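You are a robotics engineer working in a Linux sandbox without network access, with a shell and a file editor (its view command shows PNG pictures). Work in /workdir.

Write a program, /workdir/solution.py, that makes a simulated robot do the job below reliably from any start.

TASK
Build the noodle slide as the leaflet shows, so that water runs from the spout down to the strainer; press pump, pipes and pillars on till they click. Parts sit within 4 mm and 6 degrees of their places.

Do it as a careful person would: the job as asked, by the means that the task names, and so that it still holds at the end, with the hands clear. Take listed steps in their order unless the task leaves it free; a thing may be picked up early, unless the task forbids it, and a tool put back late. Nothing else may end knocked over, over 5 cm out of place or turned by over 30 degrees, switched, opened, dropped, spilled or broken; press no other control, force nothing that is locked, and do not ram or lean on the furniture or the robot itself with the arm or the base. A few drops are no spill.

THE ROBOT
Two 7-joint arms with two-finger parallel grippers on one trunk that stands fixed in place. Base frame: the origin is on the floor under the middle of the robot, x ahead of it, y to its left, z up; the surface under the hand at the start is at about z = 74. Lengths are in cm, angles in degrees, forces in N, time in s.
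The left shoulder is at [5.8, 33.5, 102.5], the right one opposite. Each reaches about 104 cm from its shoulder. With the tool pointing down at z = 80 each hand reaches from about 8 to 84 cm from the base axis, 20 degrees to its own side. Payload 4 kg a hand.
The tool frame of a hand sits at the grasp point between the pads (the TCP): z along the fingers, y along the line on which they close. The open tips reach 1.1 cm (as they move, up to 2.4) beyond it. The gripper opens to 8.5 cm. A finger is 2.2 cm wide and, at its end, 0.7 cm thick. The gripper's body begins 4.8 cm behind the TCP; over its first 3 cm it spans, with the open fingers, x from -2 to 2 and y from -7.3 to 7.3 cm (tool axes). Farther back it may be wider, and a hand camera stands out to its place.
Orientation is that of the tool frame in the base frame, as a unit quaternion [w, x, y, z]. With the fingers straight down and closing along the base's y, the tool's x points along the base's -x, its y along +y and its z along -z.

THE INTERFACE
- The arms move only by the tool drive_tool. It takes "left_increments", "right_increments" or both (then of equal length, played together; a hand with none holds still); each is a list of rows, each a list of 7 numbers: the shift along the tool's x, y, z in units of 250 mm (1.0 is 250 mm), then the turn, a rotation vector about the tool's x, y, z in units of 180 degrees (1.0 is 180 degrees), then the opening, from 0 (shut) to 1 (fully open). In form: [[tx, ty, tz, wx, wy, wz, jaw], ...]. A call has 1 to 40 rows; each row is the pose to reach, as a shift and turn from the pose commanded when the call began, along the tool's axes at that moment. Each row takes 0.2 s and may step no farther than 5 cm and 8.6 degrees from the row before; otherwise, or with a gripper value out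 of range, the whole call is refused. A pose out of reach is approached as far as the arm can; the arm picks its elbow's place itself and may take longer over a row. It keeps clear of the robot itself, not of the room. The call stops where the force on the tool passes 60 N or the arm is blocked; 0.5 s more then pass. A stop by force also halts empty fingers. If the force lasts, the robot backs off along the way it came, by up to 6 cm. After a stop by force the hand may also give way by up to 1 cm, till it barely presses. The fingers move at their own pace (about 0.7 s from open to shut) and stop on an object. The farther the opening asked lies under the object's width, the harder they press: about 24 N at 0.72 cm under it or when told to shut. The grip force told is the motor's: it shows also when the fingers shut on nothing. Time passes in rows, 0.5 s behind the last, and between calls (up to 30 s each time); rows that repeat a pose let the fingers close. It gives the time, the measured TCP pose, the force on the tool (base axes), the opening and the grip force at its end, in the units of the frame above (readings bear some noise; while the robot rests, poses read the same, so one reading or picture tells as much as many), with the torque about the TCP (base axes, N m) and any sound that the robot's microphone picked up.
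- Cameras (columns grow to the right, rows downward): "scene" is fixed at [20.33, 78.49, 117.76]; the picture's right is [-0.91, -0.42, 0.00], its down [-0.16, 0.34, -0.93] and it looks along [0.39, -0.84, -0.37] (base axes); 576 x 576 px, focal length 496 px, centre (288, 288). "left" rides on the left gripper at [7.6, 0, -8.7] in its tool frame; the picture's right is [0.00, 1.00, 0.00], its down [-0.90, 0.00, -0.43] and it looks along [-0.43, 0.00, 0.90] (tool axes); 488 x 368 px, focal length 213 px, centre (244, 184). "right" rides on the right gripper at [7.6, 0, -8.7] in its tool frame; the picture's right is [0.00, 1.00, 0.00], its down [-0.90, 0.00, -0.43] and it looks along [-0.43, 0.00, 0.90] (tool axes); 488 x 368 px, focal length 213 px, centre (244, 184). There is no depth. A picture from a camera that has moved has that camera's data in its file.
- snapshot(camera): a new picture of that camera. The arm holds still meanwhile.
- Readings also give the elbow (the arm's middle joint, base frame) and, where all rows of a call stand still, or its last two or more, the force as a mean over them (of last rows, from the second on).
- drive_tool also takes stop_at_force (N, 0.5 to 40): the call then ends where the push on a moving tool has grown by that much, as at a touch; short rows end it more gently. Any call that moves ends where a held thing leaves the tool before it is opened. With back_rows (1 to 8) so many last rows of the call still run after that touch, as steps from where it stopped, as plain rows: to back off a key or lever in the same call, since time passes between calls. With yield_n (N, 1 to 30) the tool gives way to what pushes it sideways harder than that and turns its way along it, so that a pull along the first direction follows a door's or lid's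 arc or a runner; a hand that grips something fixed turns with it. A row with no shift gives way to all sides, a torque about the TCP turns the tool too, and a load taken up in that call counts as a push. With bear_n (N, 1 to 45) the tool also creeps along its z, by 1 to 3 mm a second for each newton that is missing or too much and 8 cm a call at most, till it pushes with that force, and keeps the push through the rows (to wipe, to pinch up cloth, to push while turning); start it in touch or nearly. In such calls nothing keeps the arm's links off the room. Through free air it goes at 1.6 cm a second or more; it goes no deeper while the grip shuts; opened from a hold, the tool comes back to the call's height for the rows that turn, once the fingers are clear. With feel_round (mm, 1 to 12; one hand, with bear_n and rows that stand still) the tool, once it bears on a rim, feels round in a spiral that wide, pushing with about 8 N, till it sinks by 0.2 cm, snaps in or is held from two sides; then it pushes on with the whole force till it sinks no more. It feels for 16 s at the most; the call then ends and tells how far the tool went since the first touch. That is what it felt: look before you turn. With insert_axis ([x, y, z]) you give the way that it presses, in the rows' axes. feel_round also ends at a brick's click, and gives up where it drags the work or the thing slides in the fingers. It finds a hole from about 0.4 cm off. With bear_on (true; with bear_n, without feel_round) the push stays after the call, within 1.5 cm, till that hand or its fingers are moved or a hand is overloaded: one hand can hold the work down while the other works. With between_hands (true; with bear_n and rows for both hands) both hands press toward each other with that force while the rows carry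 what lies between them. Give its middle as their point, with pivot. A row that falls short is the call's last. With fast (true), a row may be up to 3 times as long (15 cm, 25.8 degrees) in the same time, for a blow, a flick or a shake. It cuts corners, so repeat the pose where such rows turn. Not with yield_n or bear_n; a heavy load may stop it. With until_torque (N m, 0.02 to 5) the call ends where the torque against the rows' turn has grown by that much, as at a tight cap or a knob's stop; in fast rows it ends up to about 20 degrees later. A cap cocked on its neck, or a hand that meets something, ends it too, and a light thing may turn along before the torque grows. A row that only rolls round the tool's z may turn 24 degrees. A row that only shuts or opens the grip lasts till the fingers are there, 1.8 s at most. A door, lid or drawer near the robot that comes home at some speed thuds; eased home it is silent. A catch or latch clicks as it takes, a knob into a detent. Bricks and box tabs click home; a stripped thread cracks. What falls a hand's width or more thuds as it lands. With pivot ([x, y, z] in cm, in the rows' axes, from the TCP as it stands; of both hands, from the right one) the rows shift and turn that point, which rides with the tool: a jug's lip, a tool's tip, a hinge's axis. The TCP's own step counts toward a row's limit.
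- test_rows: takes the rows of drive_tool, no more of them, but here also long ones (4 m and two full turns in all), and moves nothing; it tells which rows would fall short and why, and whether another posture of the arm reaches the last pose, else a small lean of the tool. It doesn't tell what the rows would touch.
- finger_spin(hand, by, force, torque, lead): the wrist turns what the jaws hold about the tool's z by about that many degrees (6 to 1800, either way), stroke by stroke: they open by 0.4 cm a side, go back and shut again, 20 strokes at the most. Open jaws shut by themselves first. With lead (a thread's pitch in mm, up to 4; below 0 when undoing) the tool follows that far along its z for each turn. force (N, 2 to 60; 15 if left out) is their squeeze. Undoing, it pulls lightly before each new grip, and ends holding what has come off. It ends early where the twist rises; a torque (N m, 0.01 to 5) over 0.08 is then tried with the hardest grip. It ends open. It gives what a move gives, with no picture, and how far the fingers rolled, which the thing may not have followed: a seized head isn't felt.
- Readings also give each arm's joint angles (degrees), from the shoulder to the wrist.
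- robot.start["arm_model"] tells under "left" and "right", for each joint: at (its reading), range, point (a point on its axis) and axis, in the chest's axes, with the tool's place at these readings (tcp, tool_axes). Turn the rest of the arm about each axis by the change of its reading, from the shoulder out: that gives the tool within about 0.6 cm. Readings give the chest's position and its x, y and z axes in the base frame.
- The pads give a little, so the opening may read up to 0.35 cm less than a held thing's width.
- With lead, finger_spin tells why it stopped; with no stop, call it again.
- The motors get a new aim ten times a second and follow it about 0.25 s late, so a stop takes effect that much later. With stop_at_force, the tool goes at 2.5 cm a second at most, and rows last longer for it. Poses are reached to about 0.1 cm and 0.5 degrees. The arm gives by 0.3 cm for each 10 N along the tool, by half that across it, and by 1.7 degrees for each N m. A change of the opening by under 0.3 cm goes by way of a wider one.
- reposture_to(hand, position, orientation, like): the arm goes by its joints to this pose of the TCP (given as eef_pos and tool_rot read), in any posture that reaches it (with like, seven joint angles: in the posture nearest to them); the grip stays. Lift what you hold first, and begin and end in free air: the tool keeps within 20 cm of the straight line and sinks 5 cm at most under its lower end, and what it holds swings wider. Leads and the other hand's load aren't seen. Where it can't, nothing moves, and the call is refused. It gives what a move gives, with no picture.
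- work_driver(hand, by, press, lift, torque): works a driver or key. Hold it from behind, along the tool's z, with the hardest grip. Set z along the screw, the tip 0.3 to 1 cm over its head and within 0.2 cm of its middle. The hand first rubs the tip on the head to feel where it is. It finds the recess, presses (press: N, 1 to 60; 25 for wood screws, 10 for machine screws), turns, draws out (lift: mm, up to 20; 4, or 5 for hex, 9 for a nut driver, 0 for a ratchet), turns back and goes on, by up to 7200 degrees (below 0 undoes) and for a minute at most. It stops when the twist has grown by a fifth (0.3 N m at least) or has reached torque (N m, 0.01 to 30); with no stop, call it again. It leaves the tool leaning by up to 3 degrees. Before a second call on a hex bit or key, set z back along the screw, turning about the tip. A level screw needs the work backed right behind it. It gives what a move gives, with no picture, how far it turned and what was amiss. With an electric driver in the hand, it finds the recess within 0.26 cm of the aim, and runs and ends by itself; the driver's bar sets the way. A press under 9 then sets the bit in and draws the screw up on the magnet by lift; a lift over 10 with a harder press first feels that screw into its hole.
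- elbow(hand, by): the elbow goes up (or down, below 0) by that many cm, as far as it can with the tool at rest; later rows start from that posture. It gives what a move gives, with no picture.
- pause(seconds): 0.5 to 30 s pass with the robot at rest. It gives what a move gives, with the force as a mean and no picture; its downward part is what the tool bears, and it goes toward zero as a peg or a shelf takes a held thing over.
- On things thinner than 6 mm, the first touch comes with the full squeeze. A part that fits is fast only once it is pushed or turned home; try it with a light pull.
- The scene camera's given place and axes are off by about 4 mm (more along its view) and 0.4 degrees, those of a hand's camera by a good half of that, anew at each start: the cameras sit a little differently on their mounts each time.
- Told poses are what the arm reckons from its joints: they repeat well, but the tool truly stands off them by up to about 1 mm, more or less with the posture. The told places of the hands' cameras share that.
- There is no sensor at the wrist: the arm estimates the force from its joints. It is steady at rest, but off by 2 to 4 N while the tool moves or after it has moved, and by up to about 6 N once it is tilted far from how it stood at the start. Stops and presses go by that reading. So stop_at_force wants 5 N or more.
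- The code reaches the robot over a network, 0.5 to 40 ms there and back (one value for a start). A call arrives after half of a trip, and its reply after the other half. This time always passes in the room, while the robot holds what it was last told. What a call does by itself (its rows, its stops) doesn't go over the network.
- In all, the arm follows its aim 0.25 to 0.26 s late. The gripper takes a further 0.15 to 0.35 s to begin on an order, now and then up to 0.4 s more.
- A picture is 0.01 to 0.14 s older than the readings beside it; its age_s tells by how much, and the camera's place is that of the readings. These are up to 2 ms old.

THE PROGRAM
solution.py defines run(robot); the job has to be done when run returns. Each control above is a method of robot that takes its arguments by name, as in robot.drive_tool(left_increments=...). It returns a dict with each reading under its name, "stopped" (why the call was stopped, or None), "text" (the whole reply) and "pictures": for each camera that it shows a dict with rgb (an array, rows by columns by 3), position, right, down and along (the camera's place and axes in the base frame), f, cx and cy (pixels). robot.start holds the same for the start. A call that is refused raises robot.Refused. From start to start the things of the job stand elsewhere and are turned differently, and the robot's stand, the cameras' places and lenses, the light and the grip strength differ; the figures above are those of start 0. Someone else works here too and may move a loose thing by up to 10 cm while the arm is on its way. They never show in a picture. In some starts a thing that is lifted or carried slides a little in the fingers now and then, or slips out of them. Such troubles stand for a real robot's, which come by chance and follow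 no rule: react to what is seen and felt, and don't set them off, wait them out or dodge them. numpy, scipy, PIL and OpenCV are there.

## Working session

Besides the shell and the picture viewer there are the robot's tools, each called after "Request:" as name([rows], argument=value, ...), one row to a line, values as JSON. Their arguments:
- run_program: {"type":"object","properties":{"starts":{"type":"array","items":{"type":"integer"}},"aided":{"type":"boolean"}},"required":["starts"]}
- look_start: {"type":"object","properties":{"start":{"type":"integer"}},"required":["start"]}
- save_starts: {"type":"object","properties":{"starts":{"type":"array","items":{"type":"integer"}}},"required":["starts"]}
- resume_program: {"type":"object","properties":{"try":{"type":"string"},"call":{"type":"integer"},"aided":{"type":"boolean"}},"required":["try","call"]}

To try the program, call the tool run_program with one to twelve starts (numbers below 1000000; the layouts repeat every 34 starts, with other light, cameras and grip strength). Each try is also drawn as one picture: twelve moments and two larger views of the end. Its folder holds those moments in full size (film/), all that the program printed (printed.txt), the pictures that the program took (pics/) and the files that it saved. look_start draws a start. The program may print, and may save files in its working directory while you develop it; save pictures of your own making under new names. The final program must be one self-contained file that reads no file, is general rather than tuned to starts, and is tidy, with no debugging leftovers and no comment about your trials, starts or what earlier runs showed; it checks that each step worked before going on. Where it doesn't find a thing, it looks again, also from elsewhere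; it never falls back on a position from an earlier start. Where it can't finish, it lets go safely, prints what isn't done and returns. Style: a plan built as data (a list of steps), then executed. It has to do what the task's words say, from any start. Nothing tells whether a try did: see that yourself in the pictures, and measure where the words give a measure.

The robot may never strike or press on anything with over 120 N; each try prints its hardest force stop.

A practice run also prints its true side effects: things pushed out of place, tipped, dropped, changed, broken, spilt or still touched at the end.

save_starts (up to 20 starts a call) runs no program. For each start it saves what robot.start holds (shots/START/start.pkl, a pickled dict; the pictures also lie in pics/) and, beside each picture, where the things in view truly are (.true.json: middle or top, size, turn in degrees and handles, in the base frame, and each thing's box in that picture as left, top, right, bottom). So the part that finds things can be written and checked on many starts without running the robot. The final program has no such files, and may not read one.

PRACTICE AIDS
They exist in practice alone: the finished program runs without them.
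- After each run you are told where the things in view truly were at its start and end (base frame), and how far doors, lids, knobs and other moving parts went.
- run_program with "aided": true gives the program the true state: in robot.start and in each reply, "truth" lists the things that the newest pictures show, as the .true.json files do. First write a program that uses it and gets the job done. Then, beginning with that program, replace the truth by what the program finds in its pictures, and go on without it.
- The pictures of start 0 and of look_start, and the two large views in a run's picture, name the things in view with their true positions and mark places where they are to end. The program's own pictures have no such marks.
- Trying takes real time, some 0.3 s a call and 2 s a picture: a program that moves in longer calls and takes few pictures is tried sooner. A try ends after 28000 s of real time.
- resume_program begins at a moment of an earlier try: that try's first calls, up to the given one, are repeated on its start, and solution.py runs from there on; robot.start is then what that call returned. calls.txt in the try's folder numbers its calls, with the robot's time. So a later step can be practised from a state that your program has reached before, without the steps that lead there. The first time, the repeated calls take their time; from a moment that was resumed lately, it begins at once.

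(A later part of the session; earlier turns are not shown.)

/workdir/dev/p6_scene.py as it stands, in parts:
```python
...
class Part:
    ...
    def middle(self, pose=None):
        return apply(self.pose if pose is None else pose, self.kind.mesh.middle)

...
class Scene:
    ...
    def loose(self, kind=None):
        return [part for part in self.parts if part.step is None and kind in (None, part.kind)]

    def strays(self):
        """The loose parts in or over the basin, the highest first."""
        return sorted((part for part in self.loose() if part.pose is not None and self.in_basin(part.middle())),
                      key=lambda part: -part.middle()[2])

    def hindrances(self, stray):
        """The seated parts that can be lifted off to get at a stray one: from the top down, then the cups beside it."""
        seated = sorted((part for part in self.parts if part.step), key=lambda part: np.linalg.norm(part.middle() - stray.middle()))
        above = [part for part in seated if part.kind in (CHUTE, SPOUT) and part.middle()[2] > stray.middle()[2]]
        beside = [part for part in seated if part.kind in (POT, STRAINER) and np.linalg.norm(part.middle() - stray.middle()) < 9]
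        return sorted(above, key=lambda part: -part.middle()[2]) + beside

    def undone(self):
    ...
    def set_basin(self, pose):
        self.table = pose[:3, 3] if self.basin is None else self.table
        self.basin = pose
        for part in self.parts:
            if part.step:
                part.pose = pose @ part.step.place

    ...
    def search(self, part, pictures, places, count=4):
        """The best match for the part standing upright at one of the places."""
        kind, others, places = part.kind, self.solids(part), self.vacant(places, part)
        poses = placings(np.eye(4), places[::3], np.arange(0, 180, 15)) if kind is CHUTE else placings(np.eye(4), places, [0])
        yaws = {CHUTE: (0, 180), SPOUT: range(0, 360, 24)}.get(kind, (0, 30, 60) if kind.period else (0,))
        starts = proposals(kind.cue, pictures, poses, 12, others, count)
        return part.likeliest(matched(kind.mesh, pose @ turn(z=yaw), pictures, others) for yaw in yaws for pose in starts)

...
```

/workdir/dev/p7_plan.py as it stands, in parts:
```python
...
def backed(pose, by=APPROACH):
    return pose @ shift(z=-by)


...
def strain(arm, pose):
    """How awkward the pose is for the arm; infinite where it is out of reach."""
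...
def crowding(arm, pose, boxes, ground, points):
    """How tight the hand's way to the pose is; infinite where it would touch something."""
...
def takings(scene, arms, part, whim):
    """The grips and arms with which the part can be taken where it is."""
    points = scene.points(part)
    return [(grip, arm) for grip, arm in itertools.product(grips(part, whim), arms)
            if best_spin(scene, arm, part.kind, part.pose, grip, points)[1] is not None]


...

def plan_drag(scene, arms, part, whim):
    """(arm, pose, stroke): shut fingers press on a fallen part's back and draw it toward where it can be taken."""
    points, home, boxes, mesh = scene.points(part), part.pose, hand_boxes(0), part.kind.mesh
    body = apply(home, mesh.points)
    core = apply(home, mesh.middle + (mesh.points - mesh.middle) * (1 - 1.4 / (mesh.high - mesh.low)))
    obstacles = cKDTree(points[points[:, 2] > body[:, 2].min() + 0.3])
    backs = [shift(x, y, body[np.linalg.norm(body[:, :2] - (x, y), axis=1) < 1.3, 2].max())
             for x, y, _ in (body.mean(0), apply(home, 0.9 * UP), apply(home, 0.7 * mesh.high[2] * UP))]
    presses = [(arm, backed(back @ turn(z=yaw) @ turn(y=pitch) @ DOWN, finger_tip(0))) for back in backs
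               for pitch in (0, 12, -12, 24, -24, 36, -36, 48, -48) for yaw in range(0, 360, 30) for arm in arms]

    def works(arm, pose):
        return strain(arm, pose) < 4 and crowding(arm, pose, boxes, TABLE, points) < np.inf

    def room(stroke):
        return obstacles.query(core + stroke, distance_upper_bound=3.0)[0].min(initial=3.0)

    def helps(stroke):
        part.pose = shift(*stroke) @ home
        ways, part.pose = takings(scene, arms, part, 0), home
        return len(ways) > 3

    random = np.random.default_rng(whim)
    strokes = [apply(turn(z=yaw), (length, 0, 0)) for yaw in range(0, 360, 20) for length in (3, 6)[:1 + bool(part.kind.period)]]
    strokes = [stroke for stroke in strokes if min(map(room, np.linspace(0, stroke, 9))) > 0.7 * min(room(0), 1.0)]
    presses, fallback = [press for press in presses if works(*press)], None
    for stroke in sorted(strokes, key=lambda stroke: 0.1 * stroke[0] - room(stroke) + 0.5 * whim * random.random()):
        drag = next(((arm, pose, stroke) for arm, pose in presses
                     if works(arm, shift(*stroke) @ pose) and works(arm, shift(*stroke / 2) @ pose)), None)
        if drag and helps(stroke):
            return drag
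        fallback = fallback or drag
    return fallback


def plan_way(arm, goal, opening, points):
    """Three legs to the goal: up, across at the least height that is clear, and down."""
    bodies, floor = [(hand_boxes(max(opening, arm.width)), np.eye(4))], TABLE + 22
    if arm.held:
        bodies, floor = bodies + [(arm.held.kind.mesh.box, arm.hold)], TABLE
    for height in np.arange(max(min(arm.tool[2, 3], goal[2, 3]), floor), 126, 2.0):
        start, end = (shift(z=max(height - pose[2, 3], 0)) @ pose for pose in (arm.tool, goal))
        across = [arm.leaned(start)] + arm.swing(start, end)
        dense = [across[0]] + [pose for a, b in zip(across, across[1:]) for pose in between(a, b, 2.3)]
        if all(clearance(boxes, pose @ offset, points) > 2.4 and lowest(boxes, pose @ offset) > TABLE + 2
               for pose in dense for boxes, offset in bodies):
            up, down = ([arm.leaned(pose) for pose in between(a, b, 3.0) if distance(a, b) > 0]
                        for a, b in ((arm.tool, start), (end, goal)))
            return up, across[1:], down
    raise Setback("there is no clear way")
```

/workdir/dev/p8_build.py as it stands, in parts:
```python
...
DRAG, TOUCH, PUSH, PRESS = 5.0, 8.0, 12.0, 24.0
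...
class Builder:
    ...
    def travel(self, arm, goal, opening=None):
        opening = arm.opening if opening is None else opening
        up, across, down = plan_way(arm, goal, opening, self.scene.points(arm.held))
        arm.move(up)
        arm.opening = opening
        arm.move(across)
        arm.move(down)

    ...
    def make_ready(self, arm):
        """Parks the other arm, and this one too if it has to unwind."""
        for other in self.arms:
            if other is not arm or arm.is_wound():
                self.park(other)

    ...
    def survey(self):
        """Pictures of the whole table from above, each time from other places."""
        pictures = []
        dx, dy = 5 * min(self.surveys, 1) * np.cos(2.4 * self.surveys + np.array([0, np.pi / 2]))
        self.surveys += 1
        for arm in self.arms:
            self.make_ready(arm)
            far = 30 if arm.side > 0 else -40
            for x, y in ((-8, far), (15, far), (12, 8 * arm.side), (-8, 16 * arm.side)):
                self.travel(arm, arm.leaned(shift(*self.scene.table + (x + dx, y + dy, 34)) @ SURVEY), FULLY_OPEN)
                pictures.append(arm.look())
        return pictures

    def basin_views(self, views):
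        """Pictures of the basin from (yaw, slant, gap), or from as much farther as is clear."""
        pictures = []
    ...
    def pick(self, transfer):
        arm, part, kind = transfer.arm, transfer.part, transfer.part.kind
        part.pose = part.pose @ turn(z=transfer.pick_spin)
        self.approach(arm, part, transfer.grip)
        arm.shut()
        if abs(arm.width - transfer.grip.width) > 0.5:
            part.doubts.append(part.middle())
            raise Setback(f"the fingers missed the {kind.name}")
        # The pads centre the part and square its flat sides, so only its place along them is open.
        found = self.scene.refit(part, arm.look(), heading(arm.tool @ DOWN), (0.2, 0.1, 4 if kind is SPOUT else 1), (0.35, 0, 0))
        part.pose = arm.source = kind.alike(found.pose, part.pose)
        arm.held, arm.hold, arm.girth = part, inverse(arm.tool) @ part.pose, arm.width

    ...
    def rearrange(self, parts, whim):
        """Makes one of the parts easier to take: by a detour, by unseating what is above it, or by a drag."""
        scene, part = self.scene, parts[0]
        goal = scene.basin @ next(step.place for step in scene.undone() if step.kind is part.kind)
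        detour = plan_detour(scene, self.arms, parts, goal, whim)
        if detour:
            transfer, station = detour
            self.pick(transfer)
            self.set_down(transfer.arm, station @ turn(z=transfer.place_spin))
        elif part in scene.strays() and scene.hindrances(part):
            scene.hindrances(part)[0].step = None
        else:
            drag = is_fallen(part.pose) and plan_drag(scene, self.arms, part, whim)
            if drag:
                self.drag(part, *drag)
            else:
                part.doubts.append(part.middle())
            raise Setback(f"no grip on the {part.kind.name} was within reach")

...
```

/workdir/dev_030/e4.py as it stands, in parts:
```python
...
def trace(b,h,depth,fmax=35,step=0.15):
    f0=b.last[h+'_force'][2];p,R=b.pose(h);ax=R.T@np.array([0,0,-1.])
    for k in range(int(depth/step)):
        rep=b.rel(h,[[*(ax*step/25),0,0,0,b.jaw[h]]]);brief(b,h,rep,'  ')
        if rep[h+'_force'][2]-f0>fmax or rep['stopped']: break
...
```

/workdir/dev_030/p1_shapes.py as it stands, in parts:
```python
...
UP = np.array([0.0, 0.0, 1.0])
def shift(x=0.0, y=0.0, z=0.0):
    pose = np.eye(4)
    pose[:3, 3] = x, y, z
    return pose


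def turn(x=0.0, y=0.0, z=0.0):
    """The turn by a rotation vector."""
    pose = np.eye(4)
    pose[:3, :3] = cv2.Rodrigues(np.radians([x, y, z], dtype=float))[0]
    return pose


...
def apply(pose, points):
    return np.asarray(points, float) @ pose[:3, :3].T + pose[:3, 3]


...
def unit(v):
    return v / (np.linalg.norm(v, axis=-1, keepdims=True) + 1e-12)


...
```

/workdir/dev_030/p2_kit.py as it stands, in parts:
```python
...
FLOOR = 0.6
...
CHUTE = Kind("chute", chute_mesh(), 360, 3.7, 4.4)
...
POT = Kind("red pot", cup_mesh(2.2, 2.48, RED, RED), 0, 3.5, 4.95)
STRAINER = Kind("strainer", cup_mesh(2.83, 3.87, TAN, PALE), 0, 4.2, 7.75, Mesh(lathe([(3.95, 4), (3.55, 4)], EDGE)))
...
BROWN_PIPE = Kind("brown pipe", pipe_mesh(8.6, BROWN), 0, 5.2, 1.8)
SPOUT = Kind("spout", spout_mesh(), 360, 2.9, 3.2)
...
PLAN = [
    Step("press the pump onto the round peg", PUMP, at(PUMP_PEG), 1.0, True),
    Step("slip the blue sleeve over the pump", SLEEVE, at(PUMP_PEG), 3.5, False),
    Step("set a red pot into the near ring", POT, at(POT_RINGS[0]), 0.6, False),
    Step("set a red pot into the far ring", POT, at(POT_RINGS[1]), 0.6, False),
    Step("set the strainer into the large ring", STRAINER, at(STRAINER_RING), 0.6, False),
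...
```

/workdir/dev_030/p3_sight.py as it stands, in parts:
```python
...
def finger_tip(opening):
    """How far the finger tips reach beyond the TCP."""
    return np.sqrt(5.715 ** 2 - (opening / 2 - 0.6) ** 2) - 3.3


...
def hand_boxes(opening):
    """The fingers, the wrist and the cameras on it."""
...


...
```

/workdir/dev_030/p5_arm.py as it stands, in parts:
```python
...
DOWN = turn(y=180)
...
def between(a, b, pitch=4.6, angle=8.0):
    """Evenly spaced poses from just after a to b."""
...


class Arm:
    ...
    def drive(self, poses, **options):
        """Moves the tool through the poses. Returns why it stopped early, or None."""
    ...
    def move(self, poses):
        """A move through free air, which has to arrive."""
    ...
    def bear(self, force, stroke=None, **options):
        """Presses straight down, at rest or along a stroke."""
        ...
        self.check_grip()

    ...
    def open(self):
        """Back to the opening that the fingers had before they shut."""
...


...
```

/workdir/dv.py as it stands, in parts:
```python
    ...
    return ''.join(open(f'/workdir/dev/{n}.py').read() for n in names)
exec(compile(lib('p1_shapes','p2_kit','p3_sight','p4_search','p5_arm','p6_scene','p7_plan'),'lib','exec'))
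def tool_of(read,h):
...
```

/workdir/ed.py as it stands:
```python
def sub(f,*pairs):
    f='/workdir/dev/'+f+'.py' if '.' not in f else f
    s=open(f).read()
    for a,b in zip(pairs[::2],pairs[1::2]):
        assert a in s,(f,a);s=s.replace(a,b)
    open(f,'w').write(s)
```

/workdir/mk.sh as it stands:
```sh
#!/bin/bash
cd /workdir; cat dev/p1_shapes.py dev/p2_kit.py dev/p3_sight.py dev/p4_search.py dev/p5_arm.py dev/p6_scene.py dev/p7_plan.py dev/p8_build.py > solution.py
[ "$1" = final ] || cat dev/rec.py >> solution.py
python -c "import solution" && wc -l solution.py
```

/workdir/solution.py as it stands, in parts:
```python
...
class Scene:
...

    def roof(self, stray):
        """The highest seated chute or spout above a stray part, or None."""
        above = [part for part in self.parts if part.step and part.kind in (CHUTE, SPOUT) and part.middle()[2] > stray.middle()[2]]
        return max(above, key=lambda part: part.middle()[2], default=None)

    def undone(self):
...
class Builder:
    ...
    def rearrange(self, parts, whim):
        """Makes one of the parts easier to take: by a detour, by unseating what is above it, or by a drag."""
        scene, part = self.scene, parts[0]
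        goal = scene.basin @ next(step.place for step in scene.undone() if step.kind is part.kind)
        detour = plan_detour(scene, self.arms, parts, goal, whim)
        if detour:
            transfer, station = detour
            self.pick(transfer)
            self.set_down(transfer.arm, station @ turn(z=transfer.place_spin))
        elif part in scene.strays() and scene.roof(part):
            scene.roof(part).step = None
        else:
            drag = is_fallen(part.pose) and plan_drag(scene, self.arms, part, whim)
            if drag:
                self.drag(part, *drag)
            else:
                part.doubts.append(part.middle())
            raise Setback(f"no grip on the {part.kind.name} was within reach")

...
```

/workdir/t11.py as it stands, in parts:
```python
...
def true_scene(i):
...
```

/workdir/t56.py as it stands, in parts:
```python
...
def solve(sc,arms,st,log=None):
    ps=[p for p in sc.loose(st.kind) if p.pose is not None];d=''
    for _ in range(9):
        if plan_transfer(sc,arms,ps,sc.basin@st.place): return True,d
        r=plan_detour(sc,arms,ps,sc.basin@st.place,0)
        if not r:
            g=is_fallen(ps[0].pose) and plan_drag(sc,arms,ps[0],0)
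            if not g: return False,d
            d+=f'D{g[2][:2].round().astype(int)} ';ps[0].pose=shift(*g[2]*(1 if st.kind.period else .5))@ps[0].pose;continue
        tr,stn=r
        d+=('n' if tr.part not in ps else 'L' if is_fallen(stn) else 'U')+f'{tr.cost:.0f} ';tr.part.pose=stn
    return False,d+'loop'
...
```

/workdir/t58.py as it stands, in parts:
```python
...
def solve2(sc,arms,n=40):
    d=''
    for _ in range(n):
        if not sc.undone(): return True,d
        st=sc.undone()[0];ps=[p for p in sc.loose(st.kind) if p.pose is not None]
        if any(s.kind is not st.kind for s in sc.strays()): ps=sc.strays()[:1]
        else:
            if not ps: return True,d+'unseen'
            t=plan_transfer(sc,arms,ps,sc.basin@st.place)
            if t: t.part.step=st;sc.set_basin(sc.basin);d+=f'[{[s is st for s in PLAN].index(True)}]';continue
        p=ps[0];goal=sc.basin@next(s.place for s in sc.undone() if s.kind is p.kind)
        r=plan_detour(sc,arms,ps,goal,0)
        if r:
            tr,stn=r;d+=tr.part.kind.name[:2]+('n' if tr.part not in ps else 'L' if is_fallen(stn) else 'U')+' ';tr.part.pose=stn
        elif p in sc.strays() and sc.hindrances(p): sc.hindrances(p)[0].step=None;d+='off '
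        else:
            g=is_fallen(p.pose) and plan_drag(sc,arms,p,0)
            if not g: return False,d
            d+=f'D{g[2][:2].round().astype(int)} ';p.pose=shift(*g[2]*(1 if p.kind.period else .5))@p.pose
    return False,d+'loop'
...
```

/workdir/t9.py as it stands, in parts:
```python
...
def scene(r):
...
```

```bash
cd /workdir && cat > e.py <<'EOF'
from ed import sub
sub('p6_scene','''    def hindrances(self, stray):
        """The seated parts that can be lifted off to get at a stray one: from the top down, then the cups beside it."""
        seated = sorted((part for part in self.parts if part.step), key=lambda part: np.linalg.norm(part.middle() - stray.middle()))
        above = [part for part in seated if part.kind in (CHUTE, SPOUT) and part.middle()[2] > stray.middle()[2]]
        beside = [part for part in seated if part.kind in (POT, STRAINER) and np.linalg.norm(part.middle() - stray.middle()) < 9]
        return sorted(above, key=lambda part: -part.middle()[2]) + beside
''','''    def roof(self, stray):
        """The highest seated chute or spout above a stray part, or None."""
        above = [part for part in self.parts if part.step and part.kind in (CHUTE, SPOUT) and part.middle()[2] > stray.middle()[2]]
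        return max(above, key=lambda part: part.middle()[2], default=None)
''')
sub('p8_build','''        elif part in scene.strays() and scene.hindrances(part):
            scene.hindrances(part)[0].step = None
''','''        elif part in scene.strays() and scene.roof(part):
            scene.roof(part).step = None
''')
sub('/workdir/t58.py','sc.hindrances(p): sc.hindrances(p)[0].step','sc.roof(p): sc.roof(p).step')
EOF
python e.py; cat > t60.py <<'EOF'
# natural slip-outs: which part, where picked, where found afterwards (relative to the basin)
import re,glob,numpy as np
n=0
for f in sorted(glob.glob('runs/0[123]*/trace.txt')):
    T=open(f).read().split('\n');n+=1;B=None;pick=None
    for k,l in enumerate(T):
        m=re.search(r'(?:track_basin -> \w+|calibrate -> ) <\[([^\]]*)\]',l)
        if m: B=np.array(m[1].split(),float)
        m=re.search(r'\] pick +T\(\S+ (\w+) (.*?) <\[([^\]]*)\].*?tilt(\d+)',l)
        if m: pick=m
        m=re.search(r'!! attempt the (.*) slipped out',l)
        if m and not any('TEST DROP' in x for x in T[k-8:k]):
            fp=next((x for x in T[k:] if 'find_parts' in x),'');ft=next((x for x in T[k:] if 'find_toppled' in x),'')
            g=re.search(re.escape(m[1])+r':\[([^\]]*)\](\d+)',ft) or re.search(re.escape(m[1])+r':\[([^\]]*)\]()',fp)
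            p0=np.array(pick[3].split(),float)[:2]
            p=np.array(g[1].split(),float)[:2] if g else None
            print(f[5:-10],m[1],pick[1],'tilt',pick[4],'from',(p0-B[:2]).round(),'to',None if p is None else ((p-B[:2]).round(),g[2],'IN' if (abs(p-B[:2])<14.4).all() else ''))
print(n)
EOF
python t60.py
```

```text
020_start39 pump right tilt 6 from [  4. -30.] to (array([  4., -17.]), '', '')
020_start39 pump right tilt 0 from [  1. -44.] to (array([ 11., -29.]), '', '')
021_start38 pump right tilt 6 from [ 12. -28.] to (array([ 11., -26.]), '', '')
021_start38 pump right tilt 0 from [-17. -29.] to (array([-15., -18.]), '', '')
021_start38 white pillar right tilt 0 from [ -8. -35.] to (array([ -9., -35.]), '', '')
021_start39 red pillar right tilt 12 from [19. -0.] to (array([20.,  2.]), '', '')
021_start42 yellow pillar right tilt 12 from [ 21. -39.] to (array([  5., -17.]), '', '')
021_start45 green pipe right tilt 0 from [  4. -27.] to (array([  4., -27.]), '', '')
021_start69 green pipe right tilt 0 from [  1. -35.] to (array([  1., -30.]), '', '')
021_start69 brown pipe right tilt 0 from [  8. -46.] to (array([  7., -25.]), '', '')
022_start44 white pillar right tilt 0 from [ 19. -32.] to (array([  5., -12.]), '', 'IN')
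022_start44 brown pipe right tilt 0 from [ 24. -36.] to None
031_start84 green pipe right tilt 0 from [  7. -39.] to (array([  1., -18.]), '', '')
031_start84 chute left tilt 0 from [-11.  28.] to (array([-3., 28.]), '', '')
031_start85 yellow pillar right tilt 12 from [ 22. -34.] to (array([ 22., -34.]), '', '')
70
```

```bash
cd /workdir && grep -l "slipped" runs/*/trace.txt | wc -l; for f in runs/0[123]*/trace.txt; do grep -H "slipped" $f | grep -E "attempt|^[^!]*$" | cut -c6-120; done | awk '{print $1,$5,$6,$7}' | sed 's/.trace.txt//' | tr '\n' ';' | cut -c1-3500; echo; grep -c . runs/031_start84/trace.txt; grep -n -B8 -A8 "chute slipped" runs/031_start84/trace.txt | cut -c1-200 | head -40
```

```text
25
018_start10:[59] pump slipped out;018_start10:[134] red pot slipped;019_start10:[59] pump slipped out;019_start10:[134] red pot slipped;019_start10:[266] green pipe slipped;020_start10:[79] blue sleeve slipped;020_start10:[175] strainer slipped out;020_start10:[230] green pipe slipped;020_start10:[323] white pillar slipped;020_start10:[381] blue pillar slipped;020_start10:[477] yellow pillar slipped;020_start10:[533] red pillar slipped;020_start10:[611] chute slipped out;020_start10:[645] chute slipped out;020_start10:[759] brown pipe slipped;020_start39:[56] pump slipped out;020_start39:[126] pump slipped out;020_start39:[199] blue sleeve slipped;020_start39:[291] strainer slipped out;020_start39:[349] green pipe slipped;020_start39:[441] white pillar slipped;021_start38:[55] pump slipped out;021_start38:[125] pump slipped out;021_start38:[372] white pillar slipped;021_start39:[228] red pillar slipped;021_start42:[209] yellow pillar slipped;021_start45:[156] green pipe slipped;021_start69:[175] green pipe slipped;021_start69:[379] brown pipe slipped;022_start37:[81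] pump slipped out;022_start37:[253] white pillar slipped;022_start44:[205] white pillar slipped;022_start44:[395] brown pipe slipped;022_start47:[157] green pipe slipped;022_start47:[275] blue pillar slipped;022_start49:[197] white pillar slipped;022_start50:[350] white pillar slipped;022_start51:[58] pump slipped out;022_start51:[92] pump slipped out;022_start53:[182] green pipe slipped;022_start70:[233] red pillar slipped;022_start73:[210] yellow pillar slipped;022_start75:[58] pump slipped out;022_start75:[210] green pipe slipped;031_start80:[332] brown pipe slipped;031_start81:[350] brown pipe slipped;031_start82:[333] brown pipe slipped;031_start83:[391] brown pipe slipped;031_start84:[154] green pipe slipped;031_start84:[281] chute slipped out;031_start84:[395] brown pipe slipped;031_start85:[212] yellow pillar slipped;031_start85:[363] brown pipe slipped;

322
135-[269]     track_basin -> True <[61.39 -2.98 74.  ] yaw0.2 lean0.0> 
136-[269]     fit_part ->   26s
137-[269] attempt  set a chute on the white pillar 0
138-[269] pick  T(0.9 left chute <[50.74 25.23 74.  ] yaw-80.1 lean0.0> tilt0 o5.9 [0.  0.  3.7] 0 0)
139-[274]     relocate ->  chute<[50.77 25.05 74.  ] yaw-80.3 lean0.0> 
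140-[276]       {'stop_at_force': 9.0} -> [50.74, 25.07, 77.8] F[-1.3, -1.0, -1.2] w5.87  
141-[280]     pick ->  w4.41 hold <[-0.06 -0.06 -0.06] yaw0.0 lean0.2> 13s
142-[281]       {} -> [50.92, 25.07, 92.17] F[0.0, 0.3, 1.3] w0.0 stopped in row 7 (left hand): the held thing left the tool; the comman 
143:[281]    !! seat the chute slipped out of the fingers
144:[281]    !! fit_part the chute slipped out of the fingers
145:[281]    !! attempt the chute slipped out of the fingers
146-[283] look_again 
147-[294]     unwind ->  [-28.9   6.2   3.9  93.8  -0.4  80.2   8.1] 
148-[302]     track_basin -> True <[61.42 -2.99 74.  ] yaw0.1 lean0.0> 
149-[302]     misfit -> ((0.43 0.52 <[59.31 -5.52 74.57] yaw0.1 lean0.1>) 0.05)  
150-[302]     misfit -> ((0.45 0.53 <[64.77 -3.39 74.63] yaw0.1 lean0.7>) 0.42)  
151-[302]     misfit -> ((0.43 0.54 <[52.31  6.51 74.57] yaw0.1 lean0.3>) 0.06)  
152-[302]     find_parts ->  chute:[58.4 24.8] chute:[79.5 35.7] chute:[51.  24.4] chute:[66.  28.1] brown pipe:[ 58.2 -40.4] spout:[42.4 19.3] 
153-[302]     find_toppled ->   
```

```bash
cd /workdir && for s in 80 82; do awk '/TEST DROP/{f=1} f' runs/031_start$s/trace.txt | grep -A3 -E "plan_drag|find_toppled" | grep -E "plan_drag|stop_at|bear_n|toppled" | cut -c1-135 | tail -n +2 | head -22; echo; done; grep -E "brown" runs/022_start44/trace.txt | tail -6 | cut -c1-200
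```

```text
[430]     plan_drag -> (right <[51.47 -4.56 78.89] yaw-60.0 lean168.0> [2.82 1.03 0.  ])  11s
[434]       {'stop_at_force': 6.0} -> [51.49, -4.61, 78.76] F[-0.3, -1.7, 1.6] w0.0 stopped in row 9 (right hand): the force on the too
[435]       {'bear_n': 5.0} -> [54.31, -3.48, 78.17] F[0.7, -1.5, 1.4] w0.0  
[457]     find_toppled ->  brown pipe:[50.1 -5.1 75.7]94 25s
[457]     plan_drag -> (left <[51.28 -4.95 78.88] yaw180.0 lean156.0> [2.82 1.03 0.  ])  9s
[461]       {'stop_at_force': 6.0} -> [51.29, -4.99, 78.91] F[2.1, -0.3, 1.0] w0.0 stopped in row 9 (left hand): the force on the tool 
[462]       {'bear_n': 5.0} -> [54.1, -3.89, 77.94] F[-0.1, -1.4, 0.2] w0.0  
[484]     find_toppled ->  brown pipe:[50.1 -4.8 75.7]94 18s
[484]     plan_drag -> (right <[51.56 -4.04 78.89] yaw-60.0 lean168.0> [3. 0. 0.])  4s
[487]       {'stop_at_force': 6.0} -> [51.56, -4.07, 78.77] F[1.4, -1.9, 1.7] w0.0 stopped in row 9 (right hand): the force on the tool
[488]       {'bear_n': 5.0} -> [54.61, -3.98, 78.19] F[-0.1, -0.2, 0.8] w0.0  
[511]     find_toppled ->  brown pipe:[50.1 -4.8 75.7]94 20s
[511]     plan_drag -> (left <[51.64 -3.16 78.89] yaw60.0 lean168.0> [3. 0. 0.])  4s
[515]       {'stop_at_force': 6.0} -> [51.67, -3.2, 78.86] F[0.5, 0.8, 1.3] w0.0 stopped in row 9 (left hand): the force on the tool ch
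[516]       {'bear_n': 5.0} -> [54.72, -3.15, 78.28] F[-0.5, 0.3, 1.0] w0.0  
[537]     find_toppled ->  brown pipe:[50.5 -4.8 75.7]94 
[537]     plan_drag -> (left <[52.09 -3.27 78.89] yaw60.0 lean168.0> [3. 0. 0.])  7s
[542]       {'stop_at_force': 6.0} -> [52.05, -3.33, 78.9] F[0.0, 0.8, 1.4] w0.0 stopped in row 9 (left hand): the force on the tool ch
[543]       {'bear_n': 5.0} -> [55.02, -3.31, 78.0] F[0.2, -0.6, 1.0] w0.0  
[565]     find_toppled ->  brown pipe:[50.8 -4.7 75.7]94 17s
[565]     plan_drag -> (right <[51.22 -4.98 79.03] yaw-60.0 lean168.0> [2.82 1.03 0.  ])  7s
[569]       {'stop_at_force': 6.0} -> [51.24, -5.05, 78.9] F[0.4, -1.2, 1.4] w0.0 stopped in row 9 (right hand): the force on the tool 

[432]     plan_drag -> (left <[61.74 -4.59 79.03] yaw60.0 lean168.0> [2.3  1.93 0.  ])  14s
[436]       {'stop_at_force': 6.0} -> [61.74, -4.59, 78.94] F[0.7, 1.0, 1.9] w0.0 stopped in row 10 (left hand): the force on the tool 
[437]       {'bear_n': 5.0} -> [64.0, -2.59, 78.2] F[-1.7, 0.1, 1.8] w0.0  
[456]     find_toppled ->  brown pipe:[61.3 -4.9 75.7]94 19s
[456]     plan_drag -> (left <[61.79 -4.51 79.03] yaw60.0 lean168.0> [2.3  1.93 0.  ])  27s
[460]       {'stop_at_force': 6.0} -> [61.78, -4.48, 78.91] F[-1.2, 0.7, 1.0] w0.0 stopped in row 10 (left hand): the force on the tool
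[461]       {'bear_n': 5.0} -> [64.11, -2.56, 78.26] F[-0.7, 0.0, 0.9] w0.0  
[481]     find_toppled ->  brown pipe:[61.4 -4.4 75.7]94 14s
[481]     plan_drag -> (left <[61.69 -4.41 79.08] yaw0.0 lean180.0> [2.82 1.03 0.  ])  15s
[485]       {'stop_at_force': 6.0} -> [61.72, -4.41, 78.93] F[-0.4, 1.3, 0.9] w0.0 stopped in row 10 (left hand): the force on the tool
[486]       {'bear_n': 5.0} -> [64.76, -3.11, 78.61] F[-0.7, 2.0, 5.1] w0.0  
[505]     find_toppled ->  brown pipe:[61.6 -3.9 75.7]94 11s
[505]     plan_drag -> (left <[61.85 -3.91 79.08] yaw0.0 lean180.0> [3. 0. 0.])  14s
[510]       {'stop_at_force': 6.0} -> [61.87, -4.0, 78.95] F[-1.6, 0.2, 2.3] w0.0 stopped in row 9 (left hand): the force on the tool c
[511]       {'bear_n': 5.0} -> [64.9, -3.97, 78.82] F[-2.1, -0.3, 4.8] w0.0  
[530]     find_toppled ->  brown pipe:[61.4 -5.3 75.7]94 9s
[530]     plan_drag -> (left <[62.35 -4.12 78.63] yaw60.0 lean144.0> [1.5 2.6 0. ])  13s
[534]       {'stop_at_force': 6.0} -> [62.32, -4.07, 78.71] F[-0.6, 2.0, 4.4] w0.0 stopped in row 9 (left hand): the force on the tool 
[535]       {'bear_n': 5.0} -> [63.84, -1.46, 77.93] F[-1.3, -0.4, 2.2] w0.0  
[557]     find_toppled ->  brown pipe:[61.4 -5.3 75.7]94 11s
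[557]     plan_drag -> (left <[62.57 -3.8  78.3 ] yaw60.0 lean132.0> [1.5 2.6 0. ])  13s
[561]       {'stop_at_force': 6.0} -> [62.63, -3.7, 78.57] F[-0.5, 0.2, 1.4] w0.0 stopped in row 8 (left hand): the force on the tool c

[459]     relocate ->  brown pipe<[55.42 21.82 75.47] yaw-134.9 lean94.5> 
[475]     relocate ->  brown pipe<[58.43 24.93 74.  ] yaw60.0 lean0.0> 
[475] attempt  press the brown pipe onto the green pipe 1
[475] pick  T(2.9 left brown pipe <[58.43 24.93 74.  ] yaw60.0 lean0.0> tilt0 o3.3 [0.  0.  5.2] 105 180)
[479]     relocate ->  brown pipe<[58.39 24.91 74.  ] yaw165.0 lean0.0> 
[494] attempt  set the spout on the brown pipe, over the top chute 0
```

```bash
cd /workdir && cat > e.py <<'EOF'
from ed import sub
s=open('dev/p7_plan.py').read()
a=s.index('def plan_drag');b=s.index('def plan_way')
s=s[:a]+'''def plan_drag(scene, arms, part, whim):
    """(arm, pose, stroke) with which shut fingers bring a fallen part nearer to where it can be taken, or None.

    They shove it from behind; a flat-sided part may also be drawn by pressing on its back.
    """
    points, home, boxes, mesh = scene.points(part), part.pose, hand_boxes(0), part.kind.mesh
    body = apply(home, mesh.points)
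    centre, ground = body.mean(0), body[:, 2].min()
    core = apply(home, mesh.middle + (mesh.points - mesh.middle) * (1 - 1.4 / (mesh.high - mesh.low)))
    obstacles = cKDTree(points[points[:, 2] > ground + 0.3])
    points = points[np.linalg.norm(points[:, :2] - centre[:2], axis=1) < 40]
    backs = [(x, y, body[np.linalg.norm(body[:, :2] - (x, y), axis=1) < 1.3, 2].max() - 0.9)
             for x, y, _ in (centre, apply(home, 0.9 * UP), apply(home, 0.7 * mesh.high[2] * UP)) if part.kind.period]

    def room(stroke):
        return obstacles.query(core + stroke, distance_upper_bound=3.0)[0].min(initial=3.0)

    def drags(stroke):
        way = unit(stroke)
        in_line = body[np.abs(np.cross(body - centre, way)[:, 2]) < 1.2] - centre
        x, y, _ = centre + way * ((in_line @ way).min() - 1.6)
        for tips, pitch, yaw, arm in itertools.product([(x, y, ground + 0.9)] + backs, (0, 12, -12, 24, -24, 36, -36, 48, -48),
                                                       range(0, 360, 30), arms):
            pose = backed(shift(*tips) @ turn(z=yaw) @ turn(y=pitch) @ DOWN, finger_tip(0))
            path = [shift(*stroke * share) @ pose for share in (0, 1, 0.5)]
            if all(strain(arm, step) < 4 and crowding(arm, step, boxes, ground, points) < np.inf for step in path):
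                yield arm, pose, stroke

    def helps(stroke):
        part.pose = shift(*stroke) @ home
        ways, part.pose = takings(scene, arms, part, 0), home
        return len(ways) > 3

    random, fallback = np.random.default_rng(whim), None
    strokes = [apply(turn(z=yaw), (length, 0, 0)) for yaw in range(0, 360, 20) for length in (3.5, 6.5)]
    strokes = [stroke for stroke in strokes if min(map(room, np.linspace(0, stroke, 9))) > 0.7 * min(room(0), 1.0)]
    for stroke in sorted(strokes, key=lambda stroke: 0.1 * stroke[0] - room(stroke) + 0.5 * whim * random.random()):
        drag = next(drags(stroke), None)
        if drag and helps(stroke):
            return drag
        fallback = fallback or drag
    return fallback


'''+s[b:]
open('dev/p7_plan.py','w').write(s)
sub('p8_build','''        self.make_ready(arm)
        self.travel(arm, shift(z=1.5) @ pose, 0)
        if arm.drive(between(arm.tool, shift(z=-0.9) @ pose, 0.25), stop_at_force=DRAG + 1):
            arm.bear(DRAG, stroke)
            part.pose = shift(*stroke) @ part.pose
        else:
            part.doubts.append(part.middle())
        arm.move([shift(z=4) @ arm.tool])
''','''        """Lowers the shut fingers onto the part's back or behind it, and takes it along."""
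        self.make_ready(arm)
        self.travel(arm, shift(z=3.5) @ pose, 0)
        if arm.drive(between(arm.tool, pose, 0.25), stop_at_force=DRAG + 1):
            arm.bear(DRAG, stroke)
        else:
            arm.drive(between(arm.tool, shift(*stroke) @ pose, 0.25), stop_at_force=DRAG + 1)
        part.pose = shift(*stroke) @ part.pose
        arm.move([shift(z=4) @ arm.tool])
''','''            if drag:
                self.drag(part, *drag)
            else:
                part.doubts.append(part.middle())
''','''            part.doubts.append(part.middle())
            if drag:
                self.drag(part, *drag)
''')
sub('/workdir/t58.py','g[2]*(1 if p.kind.period else .5)','g[2]*.85')
sub('/workdir/t56.py','g[2]*(1 if st.kind.period else .5)','g[2]*.85')
EOF
python e.py; cat > t59.py <<'EOF'
from t58 import *
for i,mid,ang in eval(sys.argv[1]):
    sc,arms=true_scene(i)
    for st in PLAN[:10]:
        c=sorted(sc.loose(st.kind),key=lambda p:p.pose is None);c[0].step=st
    sc.set_basin(sc.basin);p=sc.loose(BROWN_PIPE)[0];t=time.time()
    p.pose=sc.basin@shift(*mid,FLOOR)@turn(z=ang)@p.kind.fallen
    print(i,mid,ang,*solve2(sc,arms),round(time.time()-t),flush=True)
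EOF
(timeout 560 python t59.py "[(12,(-1.6,2.9),37),(13,(-1.3,2.8),30),(3,(-1.3,2.8),210),(5,(5,3.2),0)]" > o1.txt 2>&1 &); timeout 560 python t59.py "[(14,(4.8,3.2),50),(15,(0.5,4.2),200),(2,(-6,-5),-66),(7,(-7,-5),-45)]" > o2.txt 2>&1; sleep 30; cat o1.txt o2.txt
```

```text
12 (-1.6, 2.9) 37 False  4
13 (-1.3, 2.8) 30 False  4
3 (-1.3, 2.8) 210 False  4
5 (5, 3.2) 0 False D[-3  1]  9
14 (4.8, 3.2) 50 True brL [10][11][12][13]brL brU [14][15] 14
15 (0.5, 4.2) 200 False  5
2 (-6, -5) -66 False  5
7 (-7, -5) -45 True D[-1 -3] brL [10][11][12][13]brL brU [14][15] 19
```

```bash
cd /workdir && (timeout 570 python t56.py 1 0 1 2 3 4 5 6 7 8 9 > o1.txt 2>&1 &); timeout 570 python t56.py 1 10 11 12 13 14 15 16 17 18 19 > o2.txt 2>&1; sleep 5; cat o1.txt o2.txt | tr '|' '\n' | grep -E "D\[|FAIL" | cut -c1-120; cat o1.txt o2.txt | tr '|' '\n' | wc -l
```

```text
6B:n1 D[-2  3] L10 U5 
14B:FAIL[11.  1.][ 0.1 -1. ] 57
6:n1 n0 D[-5 -4] D[-6 -2] L6 U5 
14B:FAIL[  0. -11.][-1.  -0.2] 46
7:n0 n2 D[-1 -6] L6 U5 
14B:FAIL[ 5. -7.][1.  0.2] 43
14B:FAIL[8. 3.][ 0.8 -0.6] 25
7:D[-1 -6] D[-1 -3] L9 U5 
9:n1 n2 D[-6  0] L6 U6 
7B:D[-1 -6] L11 U5 
14 0B:n0 n0 n0 n1 FAIL[-10. -12.][ 0.9 -0.4]
8:D[-3 -6] D[-6  0] L10 U5 
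6:n2 D[-6  0] L14 U5 
14B:FAIL[ -6. -11.][ 1.  -0.2] 44
133
```

```bash
cd /workdir && sed -i 's/RATE, LEFT, SCATTER, BROWN_IN = .*/RATE, LEFT, SCATTER, BROWN_IN = 0.0, [2], [1], []/' dev/rec.py && ./mk.sh
```

```text
1783 solution.py
```

Request:
run_program(starts=[68,72,76,86,87], aided=true)

```text
start 68: the program ran to its end; ended at 905 s after 567 calls; force stops 0; side effects: none; picture: runs/032_start68/film.png
truly, at the start (base frame, cm): green chute middle [43.9, 25.0, 76.4], turned -95.0 degrees; green chute middle [51.9, 25.4, 76.4], turned 83.0 degrees; green chute middle [64.8, 28.3, 76.4], turned -90.0 degrees; green chute middle [77.9, 29.8, 76.4], turned 175.0 degrees; blue filter sleeve middle [45.6, -48.0, 75.4], turned 57.0 degrees; water spout middle [32.8, 11.6, 75.6], turned 100.0 degrees; noodle strainer middle [47.4, -27.0, 76.0], turned 156.0 degrees; red relish pot middle [76.4, -41.1, 76.0], turned 156.0 degrees; red relish pot middle [41.2, -40.0, 76.0], turned -26.0 degrees; red pillar middle [71.2, 16.9, 82.4], turned -177.0 degrees; yellow pillar middle [66.8, -32.4, 80.4], turned 148.0 degrees; blue pillar middle [74.8, -19.2, 78.4], turned 27.0 degrees; white pillar middle [73.0, -29.0, 76.4], turned 11.0 degrees; little white pump middle [37.9, -16.7, 76.4], turned 70.0 degrees; long green pipe middle [51.9, -35.3, 79.9], turned -97.0 degrees; short brown pipe middle [76.2, -6.8, 78.3], turned -81.0 degrees
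truly, at the end (base frame, cm): green chute middle [65.0, -4.7, 84.4], turned 90.0 degrees; green chute middle [58.2, 5.5, 80.4], turned -180.0 degrees; green chute middle [48.0, -1.3, 92.4], turned -90.0 degrees; green chute middle [54.7, -11.5, 88.4], turned 0.0 degrees; blue filter sleeve middle [51.9, 1.4, 76.0], turned 56.0 degrees; water spout middle [50.2, 3.1, 97.2], turned 138.0 degrees; noodle strainer middle [47.3, 6.5, 76.6], turned 110.0 degrees; red relish pot middle [54.3, -5.6, 76.6], turned -143.0 degrees; red relish pot middle [59.8, -3.4, 76.6], turned 17.0 degrees; red pillar middle [48.0, -1.4, 83.0], turned -180.0 degrees; yellow pillar middle [54.8, -11.5, 81.0], turned 180.0 degrees; blue pillar middle [65.0, -4.6, 79.0], turned 0.0 degrees; white pillar middle [58.1, 5.5, 77.0], turned 90.0 degrees; little white pump middle [52.0, 1.5, 77.0], turned 84.0 degrees; long green pipe middle [52.0, 1.5, 83.9], turned -16.0 degrees; short brown pipe middle [52.0, 1.5, 92.7], turned -141.0 degrees
press the green pipe onto the pump: scattered
press the white pillar onto the white peg: no grip on the white pillar was within reach

start 72: the program ran to its end; ended at 1064 s after 537 calls; force stops 0; side effects: ns long pipe on the floor; picture: runs/032_start72/film.png
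truly, at the start (base frame, cm): green chute middle [51.7, 22.8, 76.4], turned -85.0 degrees; green chute middle [58.6, 25.4, 76.4], turned 90.0 degrees; green chute middle [65.9, 27.9, 76.4], turned 89.0 degrees; green chute middle [81.6, 20.9, 76.4], turned -10.0 degrees; blue filter sleeve middle [43.1, -40.7, 75.4], turned -161.0 degrees; water spout middle [44.6, 18.1, 75.6], turned 103.0 degrees; noodle strainer middle [50.9, -25.3, 76.0], turned -67.0 degrees; red relish pot middle [83.3, -37.5, 76.0], turned 7.0 degrees; red relish pot middle [52.1, -51.6, 76.0], turned 138.0 degrees; red pillar middle [65.6, -31.1, 82.4], turned -70.0 degrees; yellow pillar middle [66.8, -24.3, 80.4], turned -160.0 degrees; blue pillar middle [67.6, -47.7, 78.4], turned -33.0 degrees; white pillar middle [53.1, -38.2, 76.4], turned 162.0 degrees; little white pump middle [73.1, -31.4, 76.4], turned -160.0 degrees; long green pipe middle [69.0, -39.8, 79.9], turned -85.0 degrees; short brown pipe middle [63.6, -39.5, 78.3], turned 118.0 degrees
truly, at the end (base frame, cm): green chute middle [44.0, -43.7, 76.4], turned 45.0 degrees; green chute middle [68.4, -43.9, 76.4], turned 44.0 degrees; green chute middle [65.9, 27.9, 76.4], turned 89.0 degrees; green chute middle [50.3, 25.1, 76.4], turned 0.0 degrees; blue filter sleeve middle [57.0, 1.5, 76.0], turned -158.0 degrees; water spout middle [58.1, -24.2, 75.6], turned 44.0 degrees; noodle strainer middle [52.4, 6.5, 76.6], turned -123.0 degrees; red relish pot middle [65.0, -3.4, 76.6], turned 22.0 degrees; red relish pot middle [59.3, -5.6, 76.6], turned -148.0 degrees; red pillar middle [65.7, -31.1, 82.4], turned -71.0 degrees; yellow pillar middle [66.8, -24.3, 80.4], turned -155.0 degrees; blue pillar middle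 [50.3, -31.8, 78.4], turned 0.0 degrees; white pillar middle [44.2, -19.5, 75.3], turned 80.0 degrees; little white pump middle [57.0, 1.5, 77.0], turned -123.0 degrees; long green pipe middle [25.7, -41.9, 1.1], turned 46.0 degrees; short brown pipe middle [56.4, -43.8, 75.1], turned -1.0 degrees
press the green pipe onto the pump: scattered
press the green pipe onto the pump: the green pipe isn't to be seen
press the green pipe onto the pump: the green pipe isn't where it was
press the green pipe onto the pump: the green pipe isn't to be seen
press the green pipe onto the pump: the green pipe isn't where it was
press the green pipe onto the pump: the fingers missed the green pipe
press the green pipe onto the pump: the green pipe isn't where it was
press the green pipe onto the pump: the green pipe isn't to be seen
press the green pipe onto the pump: the green pipe isn't to be seen
press the green pipe onto the pump: the green pipe isn't where it was
not done: press the green pipe onto the pump
not done: press the white pillar onto the white peg
not done: press the blue pillar onto the blue peg
not done: press the yellow pillar onto the yellow peg
not done: press the red pillar onto the red peg
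not done: set a chute on the white pillar
not done: set a chute on the blue pillar
not done: set a chute on the yellow pillar
not done: set a chute on the red pillar
not done: press the brown pipe onto the green pipe
not done: set the spout on the brown pipe, over the top chute

start 76: the program ran to its end; ended at 1345 s after 826 calls; force stops 0; side effects: ns basin tipped; ns basin was pushed out of place; picture: runs/032_start76/film.png
truly, at the start (base frame, cm): green chute middle [46.8, 23.6, 76.4], turned -94.0 degrees; green chute middle [54.2, 19.8, 76.4], turned 94.0 degrees; green chute middle [61.1, 21.8, 76.4], turned -93.0 degrees; green chute middle [79.5, 27.6, 76.4], turned 65.0 degrees; blue filter sleeve middle [67.0, -51.7, 75.4], turned -42.0 degrees; water spout middle [38.5, 28.9, 75.6], turned 124.0 degrees; noodle strainer middle [47.0, -32.9, 76.0], turned 31.0 degrees; red relish pot middle [52.6, -45.8, 76.0], turned -128.0 degrees; red relish pot middle [44.0, -46.4, 76.0], turned 85.0 degrees; red pillar middle [37.7, -31.0, 82.4], turned 125.0 degrees; yellow pillar middle [78.3, -47.2, 80.4], turned -136.0 degrees; blue pillar middle [75.2, -11.8, 78.4], turned 160.0 degrees; white pillar middle [36.1, -40.4, 76.4], turned -59.0 degrees; little white pump middle [75.3, -32.7, 76.4], turned 123.0 degrees; long green pipe middle [61.9, -41.5, 79.9], turned -97.0 degrees; short brown pipe middle [64.1, -32.9, 78.3], turned 161.0 degrees
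truly, at the end (base frame, cm): green chute middle [63.8, 4.0, 75.9], turned -66.0 degrees; green chute middle [44.4, -3.3, 75.7], turned 107.0 degrees; green chute middle [45.5, 7.0, 76.4], turned 32.0 degrees; green chute middle [66.2, -17.5, 75.9], turned -128.0 degrees; blue filter sleeve middle [50.6, -8.2, 75.4], turned 49.0 degrees; water spout middle [38.5, 28.9, 75.6], turned 124.0 degrees; noodle strainer middle [74.9, -16.4, 76.0], turned 82.0 degrees; red relish pot middle [62.0, -29.3, 76.3], turned 45.0 degrees; red relish pot middle [67.5, 6.9, 76.3], turned 109.0 degrees; red pillar middle [61.7, 1.3, 82.5], turned -178.0 degrees; yellow pillar middle [69.5, 10.9, 82.5], turned -95.0 degrees; white pillar middle [72.8, -6.5, 81.6], turned 0.0 degrees; long green pipe middle [64.5, -1.3, 79.3], turned 146.0 degrees; short brown pipe middle [74.1, 24.1, 75.1], turned 105.0 degrees
press the pump onto the round peg: the pump isn't where it was
press the green pipe onto the pump: scattered
press the brown pipe onto the green pipe: no grip on the brown pipe was within reach
press the brown pipe onto the green pipe: the brown pipe slipped out of the fingers
press the brown pipe onto the green pipe: the basin isn't to be seen
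press the brown pipe onto the green pipe: the basin isn't to be seen
press the brown pipe onto the green pipe: the basin isn't to be seen
press the brown pipe onto the green pipe: the basin isn't to be seen
press the brown pipe onto the green pipe: the basin isn't to be seen
press the brown pipe onto the green pipe: the basin isn't to be seen
press the brown pipe onto the green pipe: the basin isn't to be seen
press the brown pipe onto the green pipe: the basin isn't to be seen
press the brown pipe onto the green pipe: the basin isn't to be seen
press the brown pipe onto the green pipe: the basin isn't to be seen
press the brown pipe onto the green pipe: the basin isn't to be seen
press the brown pipe onto the green pipe: the basin isn't to be seen
press the brown pipe onto the green pipe: the basin isn't to be seen
press the brown pipe onto the green pipe: the basin isn't to be seen
not done: press the brown pipe onto the green pipe
not done: set the spout on the brown pipe, over the top chute

start 86: the program ran to its end; ended at 1146 s after 713 calls; force stops 0; side effects: none; picture: runs/032_start86/film.png
truly, at the start (base frame, cm): green chute middle [48.0, 13.7, 76.4], turned -86.0 degrees; green chute middle [57.7, 14.2, 76.4], turned 96.0 degrees; green chute middle [40.5, 17.4, 76.4], turned -88.0 degrees; green chute middle [75.2, 15.9, 76.4], turned 18.0 degrees; blue filter sleeve middle [43.9, -45.2, 75.4], turned -92.0 degrees; water spout middle [42.7, -8.1, 75.6], turned 103.0 degrees; noodle strainer middle [55.9, -42.2, 76.0], turned 39.0 degrees; red relish pot middle [71.4, -59.1, 76.0], turned 21.0 degrees; red relish pot middle [46.9, -53.0, 76.0], turned -133.0 degrees; red pillar middle [59.7, -54.9, 82.4], turned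 76.0 degrees; yellow pillar middle [89.6, -38.0, 80.4], turned -29.0 degrees; blue pillar middle [77.9, -44.6, 78.4], turned 99.0 degrees; white pillar middle [67.2, -41.5, 76.4], turned 52.0 degrees; little white pump middle [45.0, -33.8, 76.4], turned -112.0 degrees; long green pipe middle [69.7, -51.1, 79.9], turned -80.0 degrees; short brown pipe middle [53.5, -60.9, 78.3], turned -151.0 degrees
truly, at the end (base frame, cm): green chute middle [70.0, -14.8, 84.4], turned 90.0 degrees; green chute middle [63.2, -4.5, 80.4], turned 180.0 degrees; green chute middle [59.8, -21.6, 88.4], turned 0.0 degrees; green chute middle [53.0, -11.3, 92.4], turned -90.0 degrees; blue filter sleeve middle [56.9, -8.6, 76.0], turned -82.0 degrees; water spout middle [55.3, -6.9, 97.2], turned 134.0 degrees; noodle strainer middle [52.3, -3.5, 76.6], turned 2.0 degrees; red relish pot middle [64.9, -13.4, 76.6], turned 50.0 degrees; red relish pot middle [59.3, -15.6, 76.6], turned -41.0 degrees; red pillar middle [52.9, -11.4, 83.0], turned 90.0 degrees; yellow pillar middle [59.8, -21.5, 81.0], turned -90.0 degrees; blue pillar middle [69.9, -14.6, 79.0], turned 0.0 degrees; white pillar middle [63.0, -4.5, 77.0], turned 90.0 degrees; little white pump middle [56.9, -8.5, 77.0], turned 161.0 degrees; long green pipe middle [56.9, -8.5, 83.9], turned -61.0 degrees; short brown pipe middle [56.9, -8.5, 92.7], turned -103.0 degrees
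press the pump onto the round peg: the pump isn't where it was
press the green pipe onto the pump: scattered
press the green pipe onto the pump: no grip on the blue pillar was within reach

start 87: the program ran to its end; ended at 1584 s after 707 calls; force stops 0; side effects: none; picture: runs/032_start87/film.png
truly, at the start (base frame, cm): green chute middle [41.3, 24.3, 76.4], turned -97.0 degrees; green chute middle [48.6, 25.4, 76.4], turned 90.0 degrees; green chute middle [57.2, 27.2, 76.4], turned -94.0 degrees; green chute middle [74.4, 33.0, 76.4], turned 150.0 degrees; blue filter sleeve middle [32.8, -15.5, 75.4], turned -115.0 degrees; water spout middle [32.1, 23.7, 75.6], turned -71.0 degrees; noodle strainer middle [52.7, -28.1, 76.0], turned 79.0 degrees; red relish pot middle [34.3, -48.2, 76.0], turned -49.0 degrees; red relish pot middle [68.5, -44.3, 76.0], turned 12.0 degrees; red pillar middle [62.6, -28.1, 82.4], turned 161.0 degrees; yellow pillar middle [44.2, -43.0, 80.4], turned -19.0 degrees; blue pillar middle [50.5, -39.3, 78.4], turned 95.0 degrees; white pillar middle [40.7, -24.4, 76.4], turned 126.0 degrees; little white pump middle [32.8, -7.6, 76.4], turned -127.0 degrees; long green pipe middle [61.8, -35.1, 79.9], turned -96.0 degrees; short brown pipe middle [33.3, -31.8, 78.3], turned 134.0 degrees
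truly, at the end (base frame, cm): green chute middle [41.3, 24.3, 76.4], turned -97.0 degrees; green chute middle [48.6, 25.4, 76.4], turned 90.0 degrees; green chute middle [57.2, 27.2, 76.4], turned -94.0 degrees; green chute middle [74.4, 33.0, 76.4], turned 150.0 degrees; blue filter sleeve middle [47.1, 1.6, 76.0], turned -96.0 degrees; water spout middle [32.1, 23.7, 75.6], turned -71.0 degrees; noodle strainer middle [42.4, 6.5, 76.6], turned -72.0 degrees; red relish pot middle [55.0, -3.4, 76.6], turned 2.0 degrees; red relish pot middle [49.3, -5.6, 76.6], turned 80.0 degrees; red pillar middle [59.5, -21.3, 82.4], turned -162.0 degrees; yellow pillar middle [49.5, -46.9, 80.4], turned 90.0 degrees; blue pillar middle [58.6, -34.9, 75.3], turned 180.0 degrees; white pillar middle [45.6, -3.3, 77.0], turned 143.0 degrees; little white pump middle [47.1, 1.5, 77.0], turned -116.0 degrees; long green pipe middle [47.1, 1.5, 83.9], turned 36.0 degrees; short brown pipe middle [41.6, -19.8, 75.1], turned 87.0 degrees
press the green pipe onto the pump: scattered
press the green pipe onto the pump: no grip on the white pillar was within reach
press the green pipe onto the pump: no grip on the white pillar was within reach
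press the green pipe onto the pump: no grip on the white pillar was within reach
press the white pillar onto the white peg: no grip on the white pillar was within reach
press the white pillar onto the white peg: no grip on the white pillar was within reach
press the white pillar onto the white peg: the fingers missed the white pillar
press the white pillar onto the white peg: no grip on the white pillar was within reach
press the white pillar onto the white peg: no grip on the white pillar was within reach
press the white pillar onto the white peg: the white pillar isn't to be seen
press the white pillar onto the white peg: the white pillar isn't to be seen
press the white pillar onto the white peg: no grip on the white pillar was within reach
press the white pillar onto the white peg: no grip on the white pillar was within reach
press the white pillar onto the white peg: the fingers missed the white pillar
press the white pillar onto the white peg: the white pillar isn't to be seen
press the white pillar onto the white peg: no grip on the white pillar was within reach
press the white pillar onto the white peg: the white pillar isn't to be seen
press the white pillar onto the white peg: no grip on the white pillar was within reach
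press the white pillar onto the white peg: no grip on the white pillar was within reach
not done: press the white pillar onto the white peg
not done: press the blue pillar onto the blue peg
not done: press the yellow pillar onto the yellow peg
not done: press the red pillar onto the red peg
not done: set a chute on the white pillar
not done: set a chute on the blue pillar
not done: set a chute on the yellow pillar
not done: set a chute on the red pillar
not done: press the brown pipe onto the green pipe
not done: set the spout on the brown pipe, over the top chute
```

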